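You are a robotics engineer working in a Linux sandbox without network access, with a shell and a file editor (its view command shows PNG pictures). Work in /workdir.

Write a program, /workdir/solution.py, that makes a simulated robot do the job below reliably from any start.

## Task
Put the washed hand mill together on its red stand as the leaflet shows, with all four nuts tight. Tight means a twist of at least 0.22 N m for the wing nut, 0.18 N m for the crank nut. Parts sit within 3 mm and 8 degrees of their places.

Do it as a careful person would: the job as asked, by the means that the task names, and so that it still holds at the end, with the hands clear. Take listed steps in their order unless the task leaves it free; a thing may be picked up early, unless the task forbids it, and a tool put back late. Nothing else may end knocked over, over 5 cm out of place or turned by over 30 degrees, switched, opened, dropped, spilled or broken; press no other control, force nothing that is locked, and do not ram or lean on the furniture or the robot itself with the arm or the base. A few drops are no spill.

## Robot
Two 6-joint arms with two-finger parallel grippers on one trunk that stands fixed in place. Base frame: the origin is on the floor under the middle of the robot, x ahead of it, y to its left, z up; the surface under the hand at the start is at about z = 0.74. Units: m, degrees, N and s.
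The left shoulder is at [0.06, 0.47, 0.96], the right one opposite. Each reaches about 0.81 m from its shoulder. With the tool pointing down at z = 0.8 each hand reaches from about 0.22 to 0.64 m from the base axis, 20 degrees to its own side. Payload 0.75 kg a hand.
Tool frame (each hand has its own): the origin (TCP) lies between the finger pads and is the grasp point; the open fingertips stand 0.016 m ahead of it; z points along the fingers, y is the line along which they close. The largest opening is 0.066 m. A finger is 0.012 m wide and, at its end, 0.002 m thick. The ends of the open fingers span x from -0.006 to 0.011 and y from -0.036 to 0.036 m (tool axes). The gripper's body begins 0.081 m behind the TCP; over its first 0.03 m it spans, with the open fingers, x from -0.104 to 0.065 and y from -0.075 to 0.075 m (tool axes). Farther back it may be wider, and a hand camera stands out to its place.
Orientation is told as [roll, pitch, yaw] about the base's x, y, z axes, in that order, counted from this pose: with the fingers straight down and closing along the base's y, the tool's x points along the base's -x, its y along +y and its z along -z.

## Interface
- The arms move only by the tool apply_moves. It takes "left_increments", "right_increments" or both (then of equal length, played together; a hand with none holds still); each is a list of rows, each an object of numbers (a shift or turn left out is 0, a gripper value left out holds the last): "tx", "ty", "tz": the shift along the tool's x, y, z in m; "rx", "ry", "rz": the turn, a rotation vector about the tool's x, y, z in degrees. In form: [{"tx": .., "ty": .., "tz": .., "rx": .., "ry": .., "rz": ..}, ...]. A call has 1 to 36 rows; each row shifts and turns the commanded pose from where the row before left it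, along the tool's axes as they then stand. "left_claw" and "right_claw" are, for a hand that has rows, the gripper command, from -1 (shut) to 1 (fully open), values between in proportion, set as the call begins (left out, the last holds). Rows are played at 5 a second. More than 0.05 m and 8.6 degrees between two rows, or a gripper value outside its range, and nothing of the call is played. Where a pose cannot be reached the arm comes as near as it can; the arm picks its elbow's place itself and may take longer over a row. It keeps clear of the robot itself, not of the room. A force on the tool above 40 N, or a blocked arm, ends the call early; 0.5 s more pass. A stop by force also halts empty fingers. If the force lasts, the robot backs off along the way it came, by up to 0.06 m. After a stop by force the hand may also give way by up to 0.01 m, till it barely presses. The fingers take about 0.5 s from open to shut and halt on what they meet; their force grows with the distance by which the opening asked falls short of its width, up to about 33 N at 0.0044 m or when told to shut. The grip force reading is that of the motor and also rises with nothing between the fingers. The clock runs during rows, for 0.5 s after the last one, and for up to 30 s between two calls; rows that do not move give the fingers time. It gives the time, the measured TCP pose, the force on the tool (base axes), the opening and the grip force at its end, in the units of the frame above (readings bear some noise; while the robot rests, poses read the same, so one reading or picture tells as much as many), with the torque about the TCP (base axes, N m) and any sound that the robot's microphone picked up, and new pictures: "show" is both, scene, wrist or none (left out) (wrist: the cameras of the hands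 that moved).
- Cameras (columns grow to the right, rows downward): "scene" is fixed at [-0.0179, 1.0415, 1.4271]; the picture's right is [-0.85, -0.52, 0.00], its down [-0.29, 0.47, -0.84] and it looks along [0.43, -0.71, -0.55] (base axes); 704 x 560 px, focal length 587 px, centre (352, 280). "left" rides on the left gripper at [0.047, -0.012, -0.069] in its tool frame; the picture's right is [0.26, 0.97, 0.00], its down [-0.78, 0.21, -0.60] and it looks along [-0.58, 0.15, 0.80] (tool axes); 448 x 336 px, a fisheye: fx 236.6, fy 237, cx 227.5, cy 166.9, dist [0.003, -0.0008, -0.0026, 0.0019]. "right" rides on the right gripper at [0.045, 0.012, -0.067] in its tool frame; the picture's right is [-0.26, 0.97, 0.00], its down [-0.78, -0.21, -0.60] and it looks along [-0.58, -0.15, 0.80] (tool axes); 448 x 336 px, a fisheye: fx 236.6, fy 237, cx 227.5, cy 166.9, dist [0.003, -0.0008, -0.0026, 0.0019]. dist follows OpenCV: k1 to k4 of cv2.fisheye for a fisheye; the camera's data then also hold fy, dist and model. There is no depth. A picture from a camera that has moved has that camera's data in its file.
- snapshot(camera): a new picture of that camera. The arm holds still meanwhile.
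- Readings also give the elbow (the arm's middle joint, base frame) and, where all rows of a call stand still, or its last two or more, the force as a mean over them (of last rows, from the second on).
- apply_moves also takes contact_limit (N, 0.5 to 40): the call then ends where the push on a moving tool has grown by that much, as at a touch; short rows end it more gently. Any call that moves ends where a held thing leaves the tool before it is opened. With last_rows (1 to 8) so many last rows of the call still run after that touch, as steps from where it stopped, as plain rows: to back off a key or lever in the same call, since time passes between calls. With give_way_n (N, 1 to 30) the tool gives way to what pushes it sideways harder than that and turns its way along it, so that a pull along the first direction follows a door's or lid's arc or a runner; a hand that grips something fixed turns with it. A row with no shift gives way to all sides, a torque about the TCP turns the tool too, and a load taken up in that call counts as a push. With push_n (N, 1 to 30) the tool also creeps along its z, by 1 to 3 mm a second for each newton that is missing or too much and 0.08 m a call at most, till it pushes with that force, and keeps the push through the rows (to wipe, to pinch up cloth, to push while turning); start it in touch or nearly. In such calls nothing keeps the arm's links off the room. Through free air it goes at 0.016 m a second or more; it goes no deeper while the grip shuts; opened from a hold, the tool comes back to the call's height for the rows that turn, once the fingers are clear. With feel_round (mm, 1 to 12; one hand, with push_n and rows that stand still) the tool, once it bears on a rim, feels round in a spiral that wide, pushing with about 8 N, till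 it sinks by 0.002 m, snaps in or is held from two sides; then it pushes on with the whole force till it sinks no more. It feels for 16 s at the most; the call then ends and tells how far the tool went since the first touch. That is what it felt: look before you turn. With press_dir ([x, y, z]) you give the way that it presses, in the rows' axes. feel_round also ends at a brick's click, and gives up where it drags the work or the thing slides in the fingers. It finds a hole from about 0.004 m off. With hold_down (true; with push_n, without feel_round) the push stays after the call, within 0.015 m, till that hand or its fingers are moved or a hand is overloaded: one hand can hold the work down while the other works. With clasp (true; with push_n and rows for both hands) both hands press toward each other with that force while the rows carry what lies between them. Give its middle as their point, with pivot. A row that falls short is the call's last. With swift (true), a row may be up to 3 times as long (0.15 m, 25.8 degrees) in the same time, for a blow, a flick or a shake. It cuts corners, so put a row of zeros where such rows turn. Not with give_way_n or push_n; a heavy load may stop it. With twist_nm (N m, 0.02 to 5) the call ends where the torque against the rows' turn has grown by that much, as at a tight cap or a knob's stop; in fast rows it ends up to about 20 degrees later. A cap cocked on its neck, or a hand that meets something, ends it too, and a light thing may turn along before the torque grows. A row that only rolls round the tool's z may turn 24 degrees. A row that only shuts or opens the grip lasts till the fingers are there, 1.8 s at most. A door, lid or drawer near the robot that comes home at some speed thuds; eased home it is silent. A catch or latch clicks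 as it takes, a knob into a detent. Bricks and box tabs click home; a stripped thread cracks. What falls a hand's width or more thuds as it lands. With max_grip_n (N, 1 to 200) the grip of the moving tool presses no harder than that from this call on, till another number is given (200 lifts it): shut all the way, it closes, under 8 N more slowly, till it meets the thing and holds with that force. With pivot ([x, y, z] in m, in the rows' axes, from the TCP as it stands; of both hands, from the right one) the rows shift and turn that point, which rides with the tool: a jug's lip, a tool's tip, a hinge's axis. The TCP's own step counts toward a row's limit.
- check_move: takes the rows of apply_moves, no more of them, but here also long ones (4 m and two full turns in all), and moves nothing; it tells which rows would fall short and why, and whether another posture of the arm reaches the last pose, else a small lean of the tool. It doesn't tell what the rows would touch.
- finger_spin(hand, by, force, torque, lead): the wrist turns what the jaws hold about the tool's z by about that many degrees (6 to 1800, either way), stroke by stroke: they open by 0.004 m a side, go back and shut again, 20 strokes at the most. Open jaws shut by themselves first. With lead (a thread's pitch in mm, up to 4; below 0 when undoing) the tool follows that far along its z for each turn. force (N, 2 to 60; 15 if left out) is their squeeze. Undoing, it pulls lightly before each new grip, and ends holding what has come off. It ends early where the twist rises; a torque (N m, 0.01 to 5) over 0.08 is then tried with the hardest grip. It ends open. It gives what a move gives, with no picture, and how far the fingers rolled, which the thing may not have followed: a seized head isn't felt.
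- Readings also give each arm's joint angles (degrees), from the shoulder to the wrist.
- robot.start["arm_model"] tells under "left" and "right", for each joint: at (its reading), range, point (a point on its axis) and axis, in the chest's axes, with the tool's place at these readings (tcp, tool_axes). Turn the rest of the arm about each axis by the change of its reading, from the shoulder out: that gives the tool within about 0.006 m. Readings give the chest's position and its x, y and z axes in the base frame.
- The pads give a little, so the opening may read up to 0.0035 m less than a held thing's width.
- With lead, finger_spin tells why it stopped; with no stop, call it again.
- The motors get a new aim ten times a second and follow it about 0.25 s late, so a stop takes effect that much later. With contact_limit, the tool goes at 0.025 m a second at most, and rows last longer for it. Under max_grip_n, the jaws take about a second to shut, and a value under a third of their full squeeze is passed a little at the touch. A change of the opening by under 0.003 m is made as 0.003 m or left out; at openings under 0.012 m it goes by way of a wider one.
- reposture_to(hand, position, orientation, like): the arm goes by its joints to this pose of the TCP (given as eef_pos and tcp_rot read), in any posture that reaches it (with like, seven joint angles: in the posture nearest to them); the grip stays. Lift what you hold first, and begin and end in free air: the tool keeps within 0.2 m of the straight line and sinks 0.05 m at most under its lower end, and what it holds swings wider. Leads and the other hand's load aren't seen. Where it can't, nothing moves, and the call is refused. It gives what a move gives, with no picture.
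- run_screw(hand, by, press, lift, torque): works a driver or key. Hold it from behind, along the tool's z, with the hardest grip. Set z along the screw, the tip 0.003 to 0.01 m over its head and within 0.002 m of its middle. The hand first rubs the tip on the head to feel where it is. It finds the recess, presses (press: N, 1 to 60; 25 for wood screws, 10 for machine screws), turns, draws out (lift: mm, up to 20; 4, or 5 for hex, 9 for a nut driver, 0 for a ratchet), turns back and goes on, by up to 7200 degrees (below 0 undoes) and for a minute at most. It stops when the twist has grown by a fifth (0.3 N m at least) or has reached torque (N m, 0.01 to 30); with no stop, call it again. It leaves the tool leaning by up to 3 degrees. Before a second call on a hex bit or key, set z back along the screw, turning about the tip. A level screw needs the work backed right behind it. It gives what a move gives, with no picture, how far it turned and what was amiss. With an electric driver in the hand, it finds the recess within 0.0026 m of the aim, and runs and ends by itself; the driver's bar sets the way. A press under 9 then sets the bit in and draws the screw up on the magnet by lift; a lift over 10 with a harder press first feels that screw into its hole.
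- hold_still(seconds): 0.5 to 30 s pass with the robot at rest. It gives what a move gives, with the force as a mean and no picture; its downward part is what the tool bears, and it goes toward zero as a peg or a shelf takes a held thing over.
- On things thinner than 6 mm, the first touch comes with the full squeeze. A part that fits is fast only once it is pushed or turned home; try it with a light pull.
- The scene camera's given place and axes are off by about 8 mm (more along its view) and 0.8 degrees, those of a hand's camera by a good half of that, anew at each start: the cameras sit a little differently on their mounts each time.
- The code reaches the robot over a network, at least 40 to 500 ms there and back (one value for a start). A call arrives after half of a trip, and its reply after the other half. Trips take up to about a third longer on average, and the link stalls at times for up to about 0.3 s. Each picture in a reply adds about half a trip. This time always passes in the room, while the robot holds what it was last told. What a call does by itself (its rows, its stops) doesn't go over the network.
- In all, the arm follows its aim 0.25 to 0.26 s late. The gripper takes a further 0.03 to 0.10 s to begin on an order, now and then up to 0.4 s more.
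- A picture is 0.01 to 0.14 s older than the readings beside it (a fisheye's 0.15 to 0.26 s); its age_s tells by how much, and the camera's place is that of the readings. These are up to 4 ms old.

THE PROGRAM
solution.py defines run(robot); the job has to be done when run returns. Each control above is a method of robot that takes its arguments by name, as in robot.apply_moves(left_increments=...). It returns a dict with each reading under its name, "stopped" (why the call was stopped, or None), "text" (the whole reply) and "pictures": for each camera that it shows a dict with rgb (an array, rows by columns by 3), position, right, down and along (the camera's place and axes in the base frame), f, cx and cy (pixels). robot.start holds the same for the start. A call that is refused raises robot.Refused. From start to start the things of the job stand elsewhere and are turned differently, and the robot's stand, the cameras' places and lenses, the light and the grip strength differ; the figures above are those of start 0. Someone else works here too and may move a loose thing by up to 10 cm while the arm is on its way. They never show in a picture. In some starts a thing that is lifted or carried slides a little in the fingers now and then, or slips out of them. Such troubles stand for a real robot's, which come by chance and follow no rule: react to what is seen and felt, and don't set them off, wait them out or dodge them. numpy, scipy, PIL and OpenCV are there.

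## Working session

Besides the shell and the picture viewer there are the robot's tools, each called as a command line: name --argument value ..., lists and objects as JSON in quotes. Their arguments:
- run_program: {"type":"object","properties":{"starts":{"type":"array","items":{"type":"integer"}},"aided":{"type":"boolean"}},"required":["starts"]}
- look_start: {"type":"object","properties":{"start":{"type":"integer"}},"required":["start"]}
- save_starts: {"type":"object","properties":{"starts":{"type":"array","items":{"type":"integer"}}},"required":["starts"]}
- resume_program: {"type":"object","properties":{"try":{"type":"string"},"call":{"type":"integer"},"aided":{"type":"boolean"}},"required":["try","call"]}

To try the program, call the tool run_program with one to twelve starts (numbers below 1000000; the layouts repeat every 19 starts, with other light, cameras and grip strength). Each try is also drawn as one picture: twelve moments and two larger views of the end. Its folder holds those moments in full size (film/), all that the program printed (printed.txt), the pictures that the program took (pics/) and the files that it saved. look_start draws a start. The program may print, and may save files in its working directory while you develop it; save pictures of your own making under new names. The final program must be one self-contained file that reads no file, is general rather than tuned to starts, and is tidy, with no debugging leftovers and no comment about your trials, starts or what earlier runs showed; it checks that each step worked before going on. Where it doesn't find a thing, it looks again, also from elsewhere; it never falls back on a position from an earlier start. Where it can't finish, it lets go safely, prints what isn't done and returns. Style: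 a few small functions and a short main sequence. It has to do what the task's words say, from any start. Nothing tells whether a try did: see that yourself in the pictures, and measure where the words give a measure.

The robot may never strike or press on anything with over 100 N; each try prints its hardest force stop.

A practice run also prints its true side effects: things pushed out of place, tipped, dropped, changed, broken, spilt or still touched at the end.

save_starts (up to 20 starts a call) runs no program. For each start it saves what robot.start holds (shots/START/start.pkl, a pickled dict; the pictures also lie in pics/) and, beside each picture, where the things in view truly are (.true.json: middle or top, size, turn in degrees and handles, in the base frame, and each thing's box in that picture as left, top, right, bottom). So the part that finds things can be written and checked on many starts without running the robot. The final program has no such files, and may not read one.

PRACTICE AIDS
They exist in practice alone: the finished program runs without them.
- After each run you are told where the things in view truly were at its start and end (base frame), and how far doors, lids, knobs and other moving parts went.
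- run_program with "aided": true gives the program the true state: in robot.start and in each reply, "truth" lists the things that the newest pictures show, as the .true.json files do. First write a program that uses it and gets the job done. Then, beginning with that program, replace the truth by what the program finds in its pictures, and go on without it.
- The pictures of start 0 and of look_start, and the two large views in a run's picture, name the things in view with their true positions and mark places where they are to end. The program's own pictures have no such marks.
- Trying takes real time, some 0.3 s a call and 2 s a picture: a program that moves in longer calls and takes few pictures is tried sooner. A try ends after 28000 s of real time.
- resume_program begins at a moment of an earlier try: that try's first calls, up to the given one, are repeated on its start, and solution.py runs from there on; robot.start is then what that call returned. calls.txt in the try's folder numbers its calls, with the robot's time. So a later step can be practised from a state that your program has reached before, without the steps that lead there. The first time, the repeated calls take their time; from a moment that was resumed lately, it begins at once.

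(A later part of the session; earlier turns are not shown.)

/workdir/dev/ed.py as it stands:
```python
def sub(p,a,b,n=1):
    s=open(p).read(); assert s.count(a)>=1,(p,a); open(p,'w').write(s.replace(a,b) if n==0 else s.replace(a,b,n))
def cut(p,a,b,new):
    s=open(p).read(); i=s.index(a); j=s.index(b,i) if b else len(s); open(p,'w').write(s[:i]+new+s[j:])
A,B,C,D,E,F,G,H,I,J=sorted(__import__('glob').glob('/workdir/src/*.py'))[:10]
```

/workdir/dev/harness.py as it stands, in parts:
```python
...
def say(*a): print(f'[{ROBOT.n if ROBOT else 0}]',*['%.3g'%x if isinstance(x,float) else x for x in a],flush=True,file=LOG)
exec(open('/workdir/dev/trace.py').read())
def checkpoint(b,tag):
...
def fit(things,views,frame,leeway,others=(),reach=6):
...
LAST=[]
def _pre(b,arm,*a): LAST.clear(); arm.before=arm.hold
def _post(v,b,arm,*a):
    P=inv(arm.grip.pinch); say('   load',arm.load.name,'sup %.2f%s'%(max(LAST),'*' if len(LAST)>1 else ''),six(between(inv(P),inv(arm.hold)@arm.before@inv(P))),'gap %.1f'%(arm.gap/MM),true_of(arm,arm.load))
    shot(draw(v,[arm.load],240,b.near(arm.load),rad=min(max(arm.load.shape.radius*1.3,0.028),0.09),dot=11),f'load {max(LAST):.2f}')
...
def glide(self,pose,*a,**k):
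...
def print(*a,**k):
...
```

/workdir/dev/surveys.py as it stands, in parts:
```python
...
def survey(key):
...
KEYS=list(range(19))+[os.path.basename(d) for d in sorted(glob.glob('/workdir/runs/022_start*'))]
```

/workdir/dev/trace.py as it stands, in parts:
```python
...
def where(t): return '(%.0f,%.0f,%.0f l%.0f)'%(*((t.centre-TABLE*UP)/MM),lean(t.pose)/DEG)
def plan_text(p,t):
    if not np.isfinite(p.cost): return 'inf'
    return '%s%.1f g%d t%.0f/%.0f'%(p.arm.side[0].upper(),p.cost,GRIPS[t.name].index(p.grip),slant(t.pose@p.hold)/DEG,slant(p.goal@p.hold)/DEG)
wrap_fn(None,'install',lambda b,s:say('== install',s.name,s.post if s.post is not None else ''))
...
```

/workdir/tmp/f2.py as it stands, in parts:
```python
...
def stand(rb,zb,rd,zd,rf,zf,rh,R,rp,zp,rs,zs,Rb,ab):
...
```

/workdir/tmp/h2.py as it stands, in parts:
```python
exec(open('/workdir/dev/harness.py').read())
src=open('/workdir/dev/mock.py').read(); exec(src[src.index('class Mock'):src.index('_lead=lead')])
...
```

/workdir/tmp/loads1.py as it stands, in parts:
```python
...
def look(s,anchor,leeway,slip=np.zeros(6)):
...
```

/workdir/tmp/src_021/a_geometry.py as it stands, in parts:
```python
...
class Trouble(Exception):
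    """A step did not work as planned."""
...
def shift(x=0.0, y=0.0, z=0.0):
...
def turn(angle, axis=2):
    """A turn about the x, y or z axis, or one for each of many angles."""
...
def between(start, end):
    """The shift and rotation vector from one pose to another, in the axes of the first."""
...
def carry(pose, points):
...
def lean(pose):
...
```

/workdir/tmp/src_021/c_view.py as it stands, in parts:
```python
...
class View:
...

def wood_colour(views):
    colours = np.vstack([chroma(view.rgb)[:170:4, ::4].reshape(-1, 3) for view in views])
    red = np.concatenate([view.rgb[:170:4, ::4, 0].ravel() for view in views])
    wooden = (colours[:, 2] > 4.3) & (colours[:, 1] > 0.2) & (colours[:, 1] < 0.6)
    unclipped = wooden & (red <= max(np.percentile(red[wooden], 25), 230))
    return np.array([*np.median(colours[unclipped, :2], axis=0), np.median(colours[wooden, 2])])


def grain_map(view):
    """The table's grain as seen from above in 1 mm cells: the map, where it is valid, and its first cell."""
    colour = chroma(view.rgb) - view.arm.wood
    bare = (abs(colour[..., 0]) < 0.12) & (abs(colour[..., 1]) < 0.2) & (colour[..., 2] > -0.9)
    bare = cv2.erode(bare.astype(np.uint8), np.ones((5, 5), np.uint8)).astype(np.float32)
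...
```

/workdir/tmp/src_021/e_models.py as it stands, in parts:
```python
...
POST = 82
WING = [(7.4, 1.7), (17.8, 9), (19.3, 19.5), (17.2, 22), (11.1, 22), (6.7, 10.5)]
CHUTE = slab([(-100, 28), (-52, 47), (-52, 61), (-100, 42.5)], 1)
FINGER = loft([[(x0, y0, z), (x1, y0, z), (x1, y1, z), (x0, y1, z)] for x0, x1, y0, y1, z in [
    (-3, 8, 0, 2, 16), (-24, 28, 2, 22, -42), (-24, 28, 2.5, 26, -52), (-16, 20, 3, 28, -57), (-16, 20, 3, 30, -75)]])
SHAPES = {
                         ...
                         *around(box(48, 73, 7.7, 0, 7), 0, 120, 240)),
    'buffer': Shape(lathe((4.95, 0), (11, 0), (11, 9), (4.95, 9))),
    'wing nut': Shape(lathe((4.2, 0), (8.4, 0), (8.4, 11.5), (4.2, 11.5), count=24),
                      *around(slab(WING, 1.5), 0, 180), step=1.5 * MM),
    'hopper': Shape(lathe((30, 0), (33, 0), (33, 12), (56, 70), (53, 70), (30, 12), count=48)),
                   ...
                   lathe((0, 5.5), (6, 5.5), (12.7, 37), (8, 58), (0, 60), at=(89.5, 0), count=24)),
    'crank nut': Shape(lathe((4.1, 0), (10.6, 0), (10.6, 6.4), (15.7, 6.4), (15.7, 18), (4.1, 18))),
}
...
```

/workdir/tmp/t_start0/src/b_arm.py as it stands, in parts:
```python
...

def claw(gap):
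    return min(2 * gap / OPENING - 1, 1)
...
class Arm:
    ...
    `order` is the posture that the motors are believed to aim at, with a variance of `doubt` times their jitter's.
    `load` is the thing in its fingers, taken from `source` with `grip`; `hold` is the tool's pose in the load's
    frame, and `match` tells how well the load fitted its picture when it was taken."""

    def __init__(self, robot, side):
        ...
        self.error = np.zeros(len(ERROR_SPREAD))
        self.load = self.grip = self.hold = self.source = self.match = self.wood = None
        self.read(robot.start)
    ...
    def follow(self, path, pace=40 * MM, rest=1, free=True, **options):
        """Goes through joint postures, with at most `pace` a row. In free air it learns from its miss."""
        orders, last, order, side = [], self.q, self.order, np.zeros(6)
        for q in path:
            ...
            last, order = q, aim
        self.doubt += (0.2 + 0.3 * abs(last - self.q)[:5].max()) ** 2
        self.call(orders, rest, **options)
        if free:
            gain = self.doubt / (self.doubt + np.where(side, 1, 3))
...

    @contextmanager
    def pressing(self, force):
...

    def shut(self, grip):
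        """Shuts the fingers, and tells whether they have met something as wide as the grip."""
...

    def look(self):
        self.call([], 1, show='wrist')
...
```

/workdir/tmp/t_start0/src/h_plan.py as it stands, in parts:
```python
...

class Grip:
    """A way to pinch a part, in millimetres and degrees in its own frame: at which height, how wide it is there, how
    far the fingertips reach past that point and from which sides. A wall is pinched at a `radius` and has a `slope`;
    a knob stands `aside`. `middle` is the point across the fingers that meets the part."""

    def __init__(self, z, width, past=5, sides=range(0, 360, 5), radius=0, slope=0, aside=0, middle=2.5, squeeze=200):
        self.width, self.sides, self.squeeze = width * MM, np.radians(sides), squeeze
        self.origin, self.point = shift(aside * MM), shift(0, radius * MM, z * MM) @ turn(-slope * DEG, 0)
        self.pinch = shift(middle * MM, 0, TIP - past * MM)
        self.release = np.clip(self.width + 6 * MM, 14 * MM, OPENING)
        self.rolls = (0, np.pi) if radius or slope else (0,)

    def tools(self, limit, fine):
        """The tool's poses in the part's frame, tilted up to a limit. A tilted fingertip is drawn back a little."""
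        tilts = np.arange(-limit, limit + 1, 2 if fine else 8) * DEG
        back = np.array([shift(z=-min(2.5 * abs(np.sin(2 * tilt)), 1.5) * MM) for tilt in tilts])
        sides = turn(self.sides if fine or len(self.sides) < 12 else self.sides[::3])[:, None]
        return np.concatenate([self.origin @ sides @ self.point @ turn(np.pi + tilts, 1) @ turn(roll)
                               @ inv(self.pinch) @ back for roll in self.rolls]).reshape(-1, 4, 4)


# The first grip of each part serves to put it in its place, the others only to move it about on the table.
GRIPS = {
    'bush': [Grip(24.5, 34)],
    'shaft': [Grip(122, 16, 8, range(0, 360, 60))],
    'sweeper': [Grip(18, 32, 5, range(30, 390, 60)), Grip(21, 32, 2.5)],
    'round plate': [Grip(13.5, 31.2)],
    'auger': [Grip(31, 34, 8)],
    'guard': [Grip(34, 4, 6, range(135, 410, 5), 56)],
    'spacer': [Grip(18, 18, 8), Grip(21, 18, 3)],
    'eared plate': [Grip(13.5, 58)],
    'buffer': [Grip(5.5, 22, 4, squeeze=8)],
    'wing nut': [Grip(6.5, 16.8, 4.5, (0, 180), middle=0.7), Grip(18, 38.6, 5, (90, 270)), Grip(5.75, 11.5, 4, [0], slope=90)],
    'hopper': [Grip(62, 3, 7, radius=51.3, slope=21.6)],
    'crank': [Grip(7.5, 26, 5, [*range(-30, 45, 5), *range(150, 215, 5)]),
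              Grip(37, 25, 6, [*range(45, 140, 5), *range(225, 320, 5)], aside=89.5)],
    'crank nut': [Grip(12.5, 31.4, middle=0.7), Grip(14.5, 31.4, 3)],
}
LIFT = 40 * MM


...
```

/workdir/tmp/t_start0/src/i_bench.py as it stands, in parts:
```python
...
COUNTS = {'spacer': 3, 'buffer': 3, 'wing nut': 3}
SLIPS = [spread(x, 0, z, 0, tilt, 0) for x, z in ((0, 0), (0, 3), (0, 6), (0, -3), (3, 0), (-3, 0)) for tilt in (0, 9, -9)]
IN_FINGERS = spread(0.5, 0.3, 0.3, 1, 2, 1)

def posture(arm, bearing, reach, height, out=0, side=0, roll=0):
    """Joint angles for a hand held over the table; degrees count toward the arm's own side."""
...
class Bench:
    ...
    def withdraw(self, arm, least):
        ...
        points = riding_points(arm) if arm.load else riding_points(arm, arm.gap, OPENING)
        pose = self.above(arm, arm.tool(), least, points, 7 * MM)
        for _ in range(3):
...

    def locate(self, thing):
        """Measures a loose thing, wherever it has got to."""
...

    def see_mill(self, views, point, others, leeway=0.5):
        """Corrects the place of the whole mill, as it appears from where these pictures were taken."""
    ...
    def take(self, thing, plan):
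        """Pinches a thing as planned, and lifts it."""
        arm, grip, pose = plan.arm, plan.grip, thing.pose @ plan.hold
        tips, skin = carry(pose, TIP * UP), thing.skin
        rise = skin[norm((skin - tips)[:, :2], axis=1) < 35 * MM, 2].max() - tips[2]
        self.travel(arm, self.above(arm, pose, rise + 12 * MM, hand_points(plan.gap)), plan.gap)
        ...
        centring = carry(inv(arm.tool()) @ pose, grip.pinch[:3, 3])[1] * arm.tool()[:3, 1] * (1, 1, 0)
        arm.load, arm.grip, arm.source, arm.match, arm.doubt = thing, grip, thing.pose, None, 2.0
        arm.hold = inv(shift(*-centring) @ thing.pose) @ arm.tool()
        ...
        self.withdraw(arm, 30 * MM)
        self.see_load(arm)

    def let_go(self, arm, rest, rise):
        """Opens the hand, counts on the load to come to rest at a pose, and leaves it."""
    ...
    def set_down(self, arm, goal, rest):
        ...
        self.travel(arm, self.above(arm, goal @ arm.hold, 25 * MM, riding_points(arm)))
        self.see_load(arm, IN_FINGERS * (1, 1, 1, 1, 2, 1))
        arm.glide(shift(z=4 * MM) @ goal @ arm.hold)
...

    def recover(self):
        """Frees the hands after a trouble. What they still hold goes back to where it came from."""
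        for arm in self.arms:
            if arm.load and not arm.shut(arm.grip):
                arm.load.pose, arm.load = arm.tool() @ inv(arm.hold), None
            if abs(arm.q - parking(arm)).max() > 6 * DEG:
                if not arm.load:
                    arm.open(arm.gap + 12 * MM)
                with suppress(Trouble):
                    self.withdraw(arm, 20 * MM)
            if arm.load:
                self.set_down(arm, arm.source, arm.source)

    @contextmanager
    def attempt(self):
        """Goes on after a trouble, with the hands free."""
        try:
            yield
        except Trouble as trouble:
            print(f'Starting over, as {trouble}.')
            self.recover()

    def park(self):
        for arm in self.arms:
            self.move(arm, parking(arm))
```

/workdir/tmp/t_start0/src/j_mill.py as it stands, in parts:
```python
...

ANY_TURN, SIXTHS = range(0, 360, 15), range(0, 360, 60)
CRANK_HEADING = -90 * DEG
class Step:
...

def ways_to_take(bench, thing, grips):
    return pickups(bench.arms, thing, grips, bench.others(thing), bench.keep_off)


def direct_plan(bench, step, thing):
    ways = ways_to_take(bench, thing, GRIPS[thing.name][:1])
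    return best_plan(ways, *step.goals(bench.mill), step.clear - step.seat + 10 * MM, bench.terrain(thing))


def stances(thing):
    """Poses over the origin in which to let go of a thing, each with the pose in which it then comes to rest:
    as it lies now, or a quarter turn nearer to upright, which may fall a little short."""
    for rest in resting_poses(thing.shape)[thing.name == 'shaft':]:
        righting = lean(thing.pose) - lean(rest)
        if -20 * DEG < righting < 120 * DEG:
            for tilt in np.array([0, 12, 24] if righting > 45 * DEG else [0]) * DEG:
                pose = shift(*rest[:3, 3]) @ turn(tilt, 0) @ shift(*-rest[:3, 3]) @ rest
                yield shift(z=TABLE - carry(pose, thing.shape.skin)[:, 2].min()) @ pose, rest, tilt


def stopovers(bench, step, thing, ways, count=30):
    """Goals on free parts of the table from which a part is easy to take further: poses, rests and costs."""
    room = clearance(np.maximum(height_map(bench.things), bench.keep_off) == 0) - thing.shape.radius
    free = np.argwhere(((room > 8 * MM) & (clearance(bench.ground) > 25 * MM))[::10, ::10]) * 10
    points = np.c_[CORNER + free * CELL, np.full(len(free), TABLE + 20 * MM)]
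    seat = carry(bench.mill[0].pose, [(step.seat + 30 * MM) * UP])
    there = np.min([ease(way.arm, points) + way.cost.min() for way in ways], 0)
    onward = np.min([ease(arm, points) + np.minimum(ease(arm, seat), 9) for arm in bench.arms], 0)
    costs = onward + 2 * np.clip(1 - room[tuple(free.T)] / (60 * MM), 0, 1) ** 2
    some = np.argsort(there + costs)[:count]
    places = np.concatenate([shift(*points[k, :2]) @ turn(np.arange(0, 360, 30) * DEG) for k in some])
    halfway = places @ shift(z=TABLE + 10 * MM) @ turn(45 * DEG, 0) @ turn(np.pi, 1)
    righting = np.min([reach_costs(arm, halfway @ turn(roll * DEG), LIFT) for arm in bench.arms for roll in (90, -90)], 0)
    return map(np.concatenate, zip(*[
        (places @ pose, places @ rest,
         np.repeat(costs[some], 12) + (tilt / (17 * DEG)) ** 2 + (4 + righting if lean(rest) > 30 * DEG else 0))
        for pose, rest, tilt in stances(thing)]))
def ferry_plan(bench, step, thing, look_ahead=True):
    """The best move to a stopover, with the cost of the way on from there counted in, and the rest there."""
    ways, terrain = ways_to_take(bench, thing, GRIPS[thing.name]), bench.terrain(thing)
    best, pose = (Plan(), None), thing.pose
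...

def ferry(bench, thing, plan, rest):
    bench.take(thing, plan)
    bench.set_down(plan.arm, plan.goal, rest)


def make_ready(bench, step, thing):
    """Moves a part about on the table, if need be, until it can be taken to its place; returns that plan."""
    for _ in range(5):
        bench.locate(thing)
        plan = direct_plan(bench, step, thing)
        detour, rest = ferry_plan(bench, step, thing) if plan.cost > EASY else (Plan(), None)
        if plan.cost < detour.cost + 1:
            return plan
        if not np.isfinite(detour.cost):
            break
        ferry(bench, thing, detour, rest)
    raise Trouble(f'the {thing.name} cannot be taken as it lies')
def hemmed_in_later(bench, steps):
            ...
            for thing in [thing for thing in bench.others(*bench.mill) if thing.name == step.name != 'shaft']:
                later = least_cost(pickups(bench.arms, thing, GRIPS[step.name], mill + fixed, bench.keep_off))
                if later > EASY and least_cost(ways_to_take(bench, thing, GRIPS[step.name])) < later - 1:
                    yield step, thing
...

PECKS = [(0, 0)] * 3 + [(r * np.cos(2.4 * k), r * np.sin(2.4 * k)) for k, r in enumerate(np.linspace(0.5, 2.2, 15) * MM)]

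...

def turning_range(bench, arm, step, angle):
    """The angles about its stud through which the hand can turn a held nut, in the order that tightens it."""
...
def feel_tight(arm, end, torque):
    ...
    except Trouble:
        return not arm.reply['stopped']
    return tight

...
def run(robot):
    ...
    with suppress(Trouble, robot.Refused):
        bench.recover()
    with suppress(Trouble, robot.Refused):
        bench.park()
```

View /workdir/tmp/s2.png

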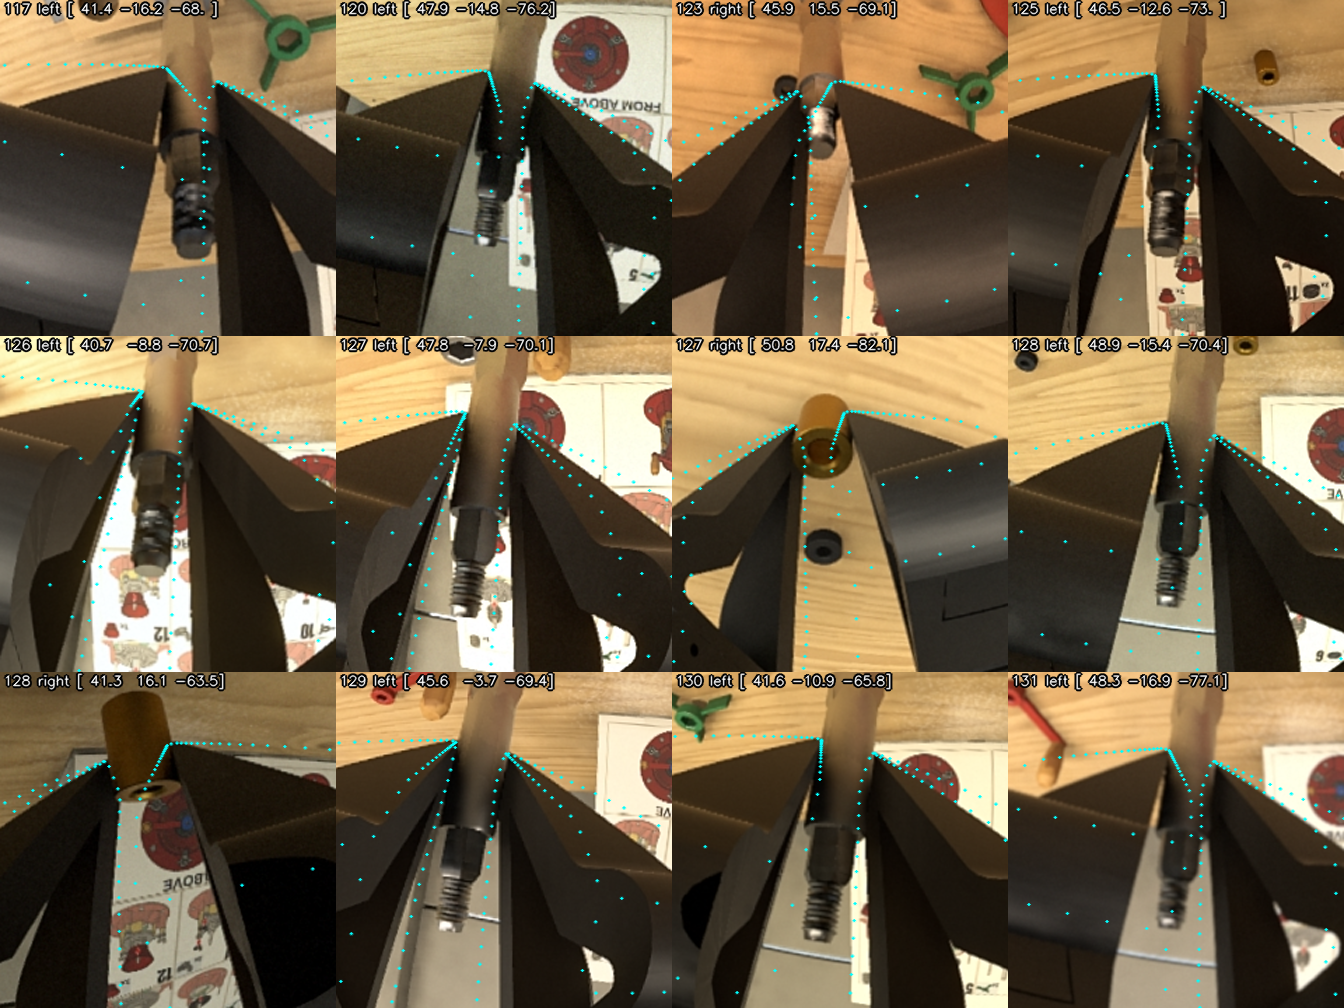

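```bash
cd /workdir && rm -rf tmp/src_022 && cp -r src tmp/src_022 && cat > tmp/e1.py <<'E'
exec(open('/workdir/dev/ed.py').read())
# --- arm
sub(B,'''def claw(gap):''','''def spaced(start, end, pace):
    """Postures that lead from one to another in steps of the tool of at most `pace` and 8 degrees."""
    probe = chain(np.linspace(start, end, 9))
    steps = np.array([between(a, b) for a, b in zip(probe, probe[1:])]) * 8
    count = max(norm(steps[:, :3], axis=1).max() / pace, norm(steps[:, 3:], axis=1).max() / (8 * DEG))
    return list(np.linspace(start, end, int(count) + 2)[1:])


def claw(gap):''')
cut(B,"        orders, last, order, side = [], self.q","        self.doubt += (0.2",'''        orders, last, side = [self.order], self.q, np.zeros(6)
        for q in path:
            side, before = np.where(abs(q - last) > 0.03 * DEG, np.sign(q - last), side), side
            if any(side != before):
                orders += spaced(orders[-1], last + lead(last, side), 40 * MM)
            orders, last = orders + spaced(orders[-1], q + lead(q, side), pace), q
''')
sub(B,"        self.call(orders, rest, **options)\n        if free","        self.call(orders[1:], rest, **options)\n        if free")
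sub(B,'''`hold` is the tool's pose in the load's
    frame, and `match` tells how well the load fitted its picture when it was taken."""''','''`grasp` is the tool's pose in the load's
    frame as it was taken or has since slipped to, and `hold` is the same as the newest picture shows it."""''')
sub(B,"self.load = self.grip = self.hold = self.source = self.match = self.wood = None","self.load = self.source = self.grip = self.grasp = self.hold = self.wood = None")
cut(B,"    def shut(self, grip):","    def look(self):",'''    def holds(self, grip):
        """Whether the fingers are held apart by something as wide as the grip."""
        return max(grip.width - 5 * MM, 0.5 * MM) < self.gap < grip.width + 3 * MM

    def shut(self, grip):
        self.call([], 3, claw=-1, max_grip_n=grip.squeeze)
        return self.holds(grip)

''')
# --- wood
cut(C,"def wood_colour(views):","def grain_map",'''def wood_colour(views):
    """The table's colour, with its hue taken from where the pictures are not washed out."""
    points = np.mgrid[0.32:0.62:0.005, -0.3:0.6:0.005, TABLE:1].reshape(3, -1).T
    rgb = np.vstack([view.rgb[tuple(view.project(points[view.shows(points)]).astype(int).T[::-1])] for view in views])
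    level = np.log(rgb + 6.0)
    hue, brightness = -np.diff(level), level.mean(1)
    wooden = (brightness > 4.5) & np.all(abs(hue - (0.15, 0.4)) < 0.2, axis=1)
    unclipped = wooden & (rgb[:, 0] <= max(np.percentile(rgb[wooden, 0], 8), 218))
    return np.array([*np.median(hue[unclipped], axis=0), np.median(brightness[wooden])])


''')
# --- models
sub(E,"WING = [(7.4, 1.7), (17.8, 9), (19.3, 19.5), (17.2, 22), (11.1, 22), (6.7, 10.5)]","WING = [(7.4, 2.1), (17.8, 9), (19.3, 19.5), (18, 22), (10.7, 22), (6.7, 10.5)]")
sub(E,"(-24, 28, 2, 22, -42), (-24, 28, 2.5, 26, -52), (-16, 20, 3, 28, -57), (-16, 20, 3, 30, -75)","(-24, 28, 4.5, 22, -42), (-24, 28, 5, 26, -52), (-16, 20, 6, 28, -57), (-16, 20, 7, 30, -75)")
sub(E,"lathe((4.95, 0), (11, 0), (11, 9), (4.95, 9))","lathe((5.1, 0), (10.75, 0), (10.75, 9), (5.1, 9))")
sub(E,"lathe((4.2, 0), (8.4, 0), (8.4, 11.5), (4.2, 11.5), count=24)","lathe((5, 0), (8.9, 0), (8.9, 12), (5, 12), count=24)")
sub(E,"slab(WING, 1.5)","slab(WING, 2)")
sub(E,"(10.6, 6.4), (15.7, 6.4), (15.7, 18)","(10.6, 5.8), (15.3, 5.8), (15.3, 18)")
# --- grips
cut(H,"class Grip:","LIFT = 40",'''class Grip:
    """A way to pinch a part, in millimetres and degrees in its own frame: at which height, how wide it is there, how
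    far the fingertips reach past that point and from which sides. A wall is pinched at a `radius` and has a `slope`;
    a knob stands `aside`. `middle` is the point across the fingers that meets the part. `tilts` bounds the hand's
    tilt against the part's axis; below zero the camera comes round to see the part's lower end."""

    def __init__(self, z, width, past=5, sides=range(0, 360, 5), radius=0, slope=0, aside=0, middle=2.5, squeeze=200,
                 tilts=(-176, 176)):
        self.width, self.sides, self.squeeze, self.tilts = width * MM, np.radians(sides), squeeze, tilts
        self.origin, self.point = shift(aside * MM), shift(0, radius * MM, z * MM) @ turn(-slope * DEG, 0)
        self.pinch = shift(middle * MM, 0, TIP - past * MM)
        self.release = np.clip(self.width + 6 * MM, 14 * MM, OPENING)
        self.rolls = (0, np.pi) if radius or slope else (0,)

    def tools(self, limit, fine):
        """The tool's poses in the part's frame, tilted up to a limit. A tilted fingertip is drawn back a little."""
        least, most = np.clip(self.tilts, -limit, limit)
        tilts = np.arange(least, most + 1, 2 if fine else 8) * DEG
        back = np.array([shift(z=-min(2.5 * abs(np.sin(2 * tilt)), 1.5) * MM) for tilt in tilts])
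        sides = turn(self.sides if fine or len(self.sides) < 13 else self.sides[::3])[:, None]
        return np.concatenate([self.origin @ sides @ self.point @ turn(np.pi + tilts, 1) @ turn(roll)
                               @ inv(self.pinch) @ back for roll in self.rolls]).reshape(-1, 4, 4)


FLATS, CORNERS = range(0, 360, 60), range(30, 390, 60)
GRIPS = {
    'bush': [Grip(24.5, 34)],
    'shaft': [Grip(122, 16, 8, FLATS, tilts=(-24, 16)), Grip(88, 16, 7, FLATS, tilts=(-56, -32)),
              Grip(88, 17, 7, CORNERS, tilts=(-56, -32))],
    'sweeper': [Grip(18, 32, 5, CORNERS)],
    'round plate': [Grip(13.5, 31.2)],
    'auger': [Grip(31, 34, 8, tilts=(-56, -16))],
    'guard': [Grip(34, 4, 6, range(135, 410, 5), 56)],
    'spacer': [Grip(18, 18, 8)],
    'eared plate': [Grip(13.5, 58)],
    'buffer': [Grip(5.5, 22, 4, squeeze=8)],
    'wing nut': [Grip(6.5, 17.5, 4.5, (0, 180), middle=0.7)],
    'hopper': [Grip(62, 3, 7, radius=51.3, slope=21.6)],
    'crank': [Grip(7.5, 26, 5, [*range(-30, 45, 5), *range(150, 215, 5)])],
    'crank nut': [Grip(12.5, 31.4, middle=0.7)],
}
# These serve only to move a part about on the table.
SPARE_GRIPS = {
    'bush': [Grip(10, 23.4), Grip(14, 28, 3, radius=0, slope=90)],
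    'shaft': [Grip(80, 16.5, 6, range(0, 360, 30), tilts=(-144, -32))],
    'sweeper': [Grip(21, 32, 2.5)],
    'auger': [Grip(31, 34, 8), Grip(20, 34, 6)],
    'spacer': [Grip(21, 18, 3)],
    'wing nut': [Grip(18, 38.6, 5, (90, 270)), Grip(6, 12, 4, [0], slope=90)],
    'crank': [Grip(37, 25, 6, [*range(45, 140, 5), *range(225, 320, 5)], aside=89.5)],
    'crank nut': [Grip(14.5, 31.4, 3)],
}
''')
sub(H,"Grip(14, 28, 3, radius=0, slope=90)","Grip(14, 28, 3, slope=90)")
# --- bench
cut(I,"SLIPS = [spread","def posture(",'''AS_TAKEN, IN_FINGERS = spread(1, 0.5, 0.3, 0.3, 0.2, 3), spread(0.3, 0.1, 0.2, 0.1, 0.3, 0.3)
AS_SLIPPED = spread(0.7, 0.2, 0.5, 0.3, 2, 0.5)


''')
cut(I,"    def locate(self, thing):","    def see_mill",'''    def holder(self, thing):
        return next((arm for arm in self.arms if arm.load is thing), None)

    def locate(self, thing):
        """Measures a loose thing, wherever it has got to."""
        if self.holder(thing):
            self.see_load(self.holder(thing))
        elif not self.measure(thing):
            thing.pose = self.search(thing.name, self.others(thing), thing.centre).pose
            if not self.measure(thing):
                raise Trouble(f'the {thing.name} cannot be made out')

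    def see_load(self, arm, leeway=IN_FINGERS):
        """Looks how the load lies in the fingers: as before, unless it fits much better as having slid or swung."""
        view, thing = arm.look(), arm.load
        if not arm.holds(arm.grip):
            raise Trouble(f'the {thing.name} has slipped from the fingers')
        tool = arm.tool(view.q)
        thing.pose = before = tool @ inv(arm.grasp)
        pinch, others, trials = tool @ arm.grip.pinch, self.near(thing), []
        move, support = fit([thing], [view], pinch, leeway, others)
        arm.hold = inv(move @ before) @ tool
        for drop, swing in itertools.product(range(0, 37 if thing.name == 'shaft' else 7, 3), range(-15, 16, 5)):
            slip = shift(z=-drop * MM) @ pinch @ turn(swing * DEG, 1) @ inv(pinch)
            move, better = fit([Thing(thing.name, slip @ before)], [view], pinch, AS_SLIPPED, others)
            trials.append((support + 0.12 - better, inv(move @ slip @ before) @ tool))
        cost, slipped = min(trials, key=cheapest)
        if cost < 0:
            arm.hold = arm.grasp = slipped
        thing.pose = tool @ inv(arm.hold)
        return view

''')
cut(I,"        arm.load, arm.grip, arm.source, arm.match, arm.doubt","    def let_go",'''        arm.load, arm.grip, arm.source, arm.doubt = thing, grip, thing.pose, 2.0
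        arm.hold = arm.grasp = inv(shift(*-centring) @ thing.pose) @ arm.tool()
        self.see_load(arm, AS_TAKEN)
        arm.grasp = arm.hold
        self.withdraw(arm, 30 * MM)
        self.see_load(arm)
        self.withdraw(arm, 0)

''')
sub(I,'''        """Pinches a thing as planned, and lifts it."""
''','''        """Pinches a thing as planned, and lifts it."""
        if self.holder(thing):
            return
''')
sub(I,"pose = self.above(arm, arm.tool(), least, points, 7 * MM)","pose = self.above(arm, arm.tool(), least, points, (11 if arm.load else 7) * MM)")
sub(I,"self.see_load(arm, IN_FINGERS * (1, 1, 1, 1, 2, 1))","self.see_load(arm)")
cut(I,"    def recover(self):","    @contextmanager",'''    def recover(self):
        """Gets the hands clear after a trouble. They keep what they still hold."""
        for arm in self.arms:
            with suppress(Trouble):
                if arm.load and not arm.shut(arm.grip):
                    arm.load.pose, arm.load = arm.tool() @ inv(arm.hold), None
                if abs(arm.q - parking(arm)).max() > 6 * DEG:
                    if not arm.load:
                        arm.open(arm.gap + 12 * MM)
                    self.withdraw(arm, 20 * MM)

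    def empty_hands(self):
        """Takes what the hands still hold back to where it came from, or else lowers it onto what is under it."""
        for arm in self.arms:
            if arm.load:
                with self.attempt():
                    self.set_down(arm, arm.source, arm.source)
            if arm.load:
                skin = carry(arm.tool() @ inv(arm.hold), arm.load.shape.skin)
                drop = (skin[:, 2] - TABLE - height_map(self.others(arm.load))[cells(skin)]).min()
                with suppress(Trouble):
                    arm.glide(shift(z=-drop) @ arm.tool(), free=False)
                self.let_go(arm, arm.tool() @ inv(arm.hold), 30 * MM)

''')
sub(I,'"""Goes on after a trouble, with the hands free."""','"""Goes on after a trouble, with the hands clear."""')
# --- mill
cut(J,"def ways_to_take(bench","def stopovers",'''def ways_to_take(bench, thing, grips):
    """The ways to take a thing with these grips, or the one in which it is held already."""
    arm = bench.holder(thing)
    if arm:
        return [Plan(np.zeros(1), arm, grip, arm.hold[None], [arm.gap]) for grip in grips if grip is arm.grip]
    return pickups(bench.arms, thing, grips, bench.others(thing), bench.keep_off)


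def all_grips(name):
    return GRIPS[name] + SPARE_GRIPS.get(name, [])


def direct_plan(bench, step, thing):
    ways = ways_to_take(bench, thing, GRIPS[thing.name])
    return best_plan(ways, *step.goals(bench.mill), step.clear - step.seat + 10 * MM, bench.terrain(thing))


def tipped(shape, rest, tilt):
    """A resting pose tipped up on the table, and how high its middle then is."""
    pose = turn(tilt, 0) @ shift(*-carry(rest, shape.centre)) @ rest
    height = -carry(pose, shape.skin)[:, 2].min()
    return shift(z=TABLE + height) @ pose, height


def stances(thing):
    """Poses over the origin in which to let go of a thing, each with the pose in which it then comes to rest:
    as it lies now, or nearer to upright, which may fall as far short as its weight will make up for."""
    for rest in resting_poses(thing.shape)[thing.name == 'shaft':]:
        righting = (lean(thing.pose) - lean(rest)) / DEG
        for tilt in np.radians(max(righting - 108, 0) + np.array([0, 12, 24]) if righting > 45 else [0]):
            (pose, height), (_, farther) = tipped(thing.shape, rest, tilt), tipped(thing.shape, rest, tilt + 12 * DEG)
            if righting > -20 and (farther > height or not tilt):
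                yield pose, rest, tilt


''')
sub(J,"(4 + righting if lean(rest) > 30 * DEG else 0))","(1 + 2 * lean(rest) + righting if lean(rest) > 30 * DEG else 0))")
sub(J,"ways, terrain = ways_to_take(bench, thing, GRIPS[thing.name]), bench.terrain(thing)","ways, terrain = ways_to_take(bench, thing, all_grips(thing.name)), bench.terrain(thing)")
cut(J,"def make_ready(","        if not np.isfinite(detour.cost)",'''def make_ready(bench, step, thing):
    """Moves a part about on the table, if need be, until it can be taken to its place; returns that plan.
    A part that is still held after a trouble is taken afresh, except for the shaft, which does not stand alone."""
    for _ in range(5):
        bench.locate(thing)
        plan = direct_plan(bench, step, thing)
        cost = plan.cost + 50 * bool(bench.holder(thing) and thing.name != 'shaft')
        detour, rest = ferry_plan(bench, step, thing) if cost > EASY else (Plan(), None)
        if cost < detour.cost + 1:
            return plan
''')
sub(J,"pickups(bench.arms, thing, GRIPS[step.name], mill","pickups(bench.arms, thing, all_grips(step.name), mill")
sub(J,"ways_to_take(bench, thing, GRIPS[step.name])) < later","ways_to_take(bench, thing, all_grips(step.name))) < later")
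sub(J,'''                    ferry(bench, thing, plan, rest)
                break
''','''                    ferry(bench, thing, plan, rest)
                break
        bench.empty_hands()
''')
cut(J,"PECKS = [(0, 0)]","def turning_range",'''PECKS = [(r * np.cos(2.4 * k), r * np.sin(2.4 * k)) for k, r in enumerate(np.r_[0, 0, 0.4:3.4:22j] * MM)]


def look_down(bench, arm, step, height, lodging):
    """Corrects from one picture the poses of the load, of the mill, and of the part that is to take the load,
    which was last known at `lodging` on the stand."""
    view, host = bench.see_load(arm), named(bench.mill, step.host)
    host.pose = bench.mill[0].pose @ lodging
    bench.see_mill([view], step.axis(bench.mill, height)[:3, 3], [arm.load])
    if step.host != 'stand':
        move, _ = fit([host], [view], host.pose, spread(0.4, 0.4, 0.01, 0.01, 0.01, 1), bench.others(host), 4)
        host.pose = move @ host.pose


def enter(bench, arm, step, gate, angle):
    """Dips the load at a gate, each time after a fresh look and later a little to one side, until it sinks in."""
    def lower(depth, offset=(0, 0)):
        pose = shift(*offset) @ step.axis(bench.mill, gate - depth) @ turn(angle)
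        arm.glide(pose @ arm.hold, 2.5 * MM, free=depth < 0)
        return step.axis(bench.mill, gate)[2, 3] - (arm.tool() @ inv(arm.hold))[2, 3]

    enough = 2.2 * MM if step.torque else 3.5 * MM
    lodging = inv(bench.mill[0].pose) @ named(bench.mill, step.host).pose
    for offset in PECKS:
        if lower(-5 * MM) < -15 * MM:
            raise Trouble(f'the {step.name} meets something over its place')
        look_down(bench, arm, step, gate, lodging)
        lower(-2.5 * MM, offset)
        depth = lower(4.5 * MM, offset)
        if depth > enough or depth > 1.2 * MM and lower(7 * MM) > enough:
            return
    raise Trouble(f'the {step.name} does not go into its place')


''')
sub(J,"        return not arm.reply['stopped']\n","        return tight or not arm.reply['stopped']\n")
sub(J,'''        bench.recover()
    with suppress''','''        bench.recover()
        bench.empty_hands()
    with suppress''')
sub(J,"SIXTHS = range(0, 360, 15), range(0, 360, 60)","SIXTHS = range(0, 360, 15), range(0, 360, 60)")
sub('/workdir/dev/trace.py',"GRIPS[t.name].index(p.grip)","all_grips(t.name).index(p.grip)")
sub('/workdir/dev/harness.py',"arm.before=arm.hold","arm.before=arm.hold; arm.g0=arm.grasp")
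sub('/workdir/dev/harness.py',"'sup %.2f%s'%(max(LAST),'*' if len(LAST)>1 else '')","'sup %.2f/%.2f%s'%(LAST[0],max(LAST),'' if arm.g0 is arm.grasp else ' SLID')")
E
python3 tmp/e1.py && cat > tmp/c5.py <<'E'
exec(open('/workdir/dev/surveys.py').read())
for key in KEYS:
    arms,views,things=survey(key)
    for a in arms:
        w=wood_colour([v for v in views if v.arm is a])
        if abs(w-a.wood).max()>0.035: print(key,a.side,a.wood.round(2),w.round(2))
E
OMP_NUM_THREADS=1 python3 tmp/c5.py
```

```text
022_start117 left [0.21 0.35 5.16] [0.21 0.36 5.22]
022_start120 left [0.14 0.36 5.02] [0.13 0.34 5.18]
022_start125 left [0.27 0.47 4.95] [0.27 0.49 5.02]
022_start126 right [0.13 0.31 5.21] [0.21 0.45 5.21]
022_start126 left [0.18 0.38 5.26] [0.18 0.39 5.32]
022_start129 left [0.22 0.39 5.1 ] [0.22 0.4  5.15]
022_start130 right [0.18 0.39 5.08] [0.18 0.41 5.  ]
022_start130 left [0.21 0.43 5.04] [0.22 0.45 5.1 ]
022_start131 left [0.22 0.38 5.24] [0.22 0.38 5.29]
022_start132 left [0.2  0.34 5.07] [0.2  0.35 5.18]
```

```bash
cd /workdir && wc -l src/*.py && ls dev tmp | head -120
```

```text
   90 src/a_geometry.py
  188 src/b_arm.py
  172 src/c_view.py
  108 src/d_shape.py
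   49 src/e_models.py
   71 src/f_fit.py
  190 src/g_find.py
  211 src/h_plan.py
  289 src/i_bench.py
  461 src/j_mill.py
 1829 total
dev:
__pycache__
arm1.py
base0.py
brief.sh
build.py
ed.py
fitkin.py
geo.py
harness.py
kba.py
kba2.py
kin0.py
m1.py
mkpics.py
mock.py
rec.py
replay.py
sfm.py
sol_dev.py
state.py
surveys.py
tr.py
trace.py
util.py

tmp:
a.png
b.png
c1.py
c2.py
c3.py
c4.py
c5.py
cal.py
col.pkl
col.py
colours.pkl
d1.py
d2.py
d3.py
d4.py
d5.py
det0.pkl
det1.pkl
det10.pkl
det11.pkl
det12.pkl
det13.pkl
det14.pkl
det15.pkl
det16.pkl
det17.pkl
det18.pkl
det2.pkl
det3.pkl
det4.pkl
det5.pkl
det6.pkl
det7.pkl
det8.pkl
det9.pkl
e1.py
f1.py
f2.py
f3.py
f4.py
f5.py
f6.py
fine.txt
found0.pkl
found1.pkl
found10.pkl
found11.pkl
found12.pkl
found13.pkl
found14.pkl
found15.pkl
found16.pkl
found17.pkl
found18.pkl
found2.pkl
found3.pkl
found4.pkl
found5.pkl
found6.pkl
found7.pkl
found8.pkl
found9.pkl
fr.py
g1.py
g2.py
g3.py
grip.pkl
h1.py
h2.py
j1.py
j2.py
j3.py
k1.py
k2.py
lay.py
lead0.py
lead1.py
lead2.py
lead3.py
lead4.py
lead5.py
lead6.py
lead7.py
leaddata.pkl
leadrows.pkl
leaf.png
loads0.py
loads1.py
loads2.py
loads3.py
loads4.py
loads5.py
loads6.py
```

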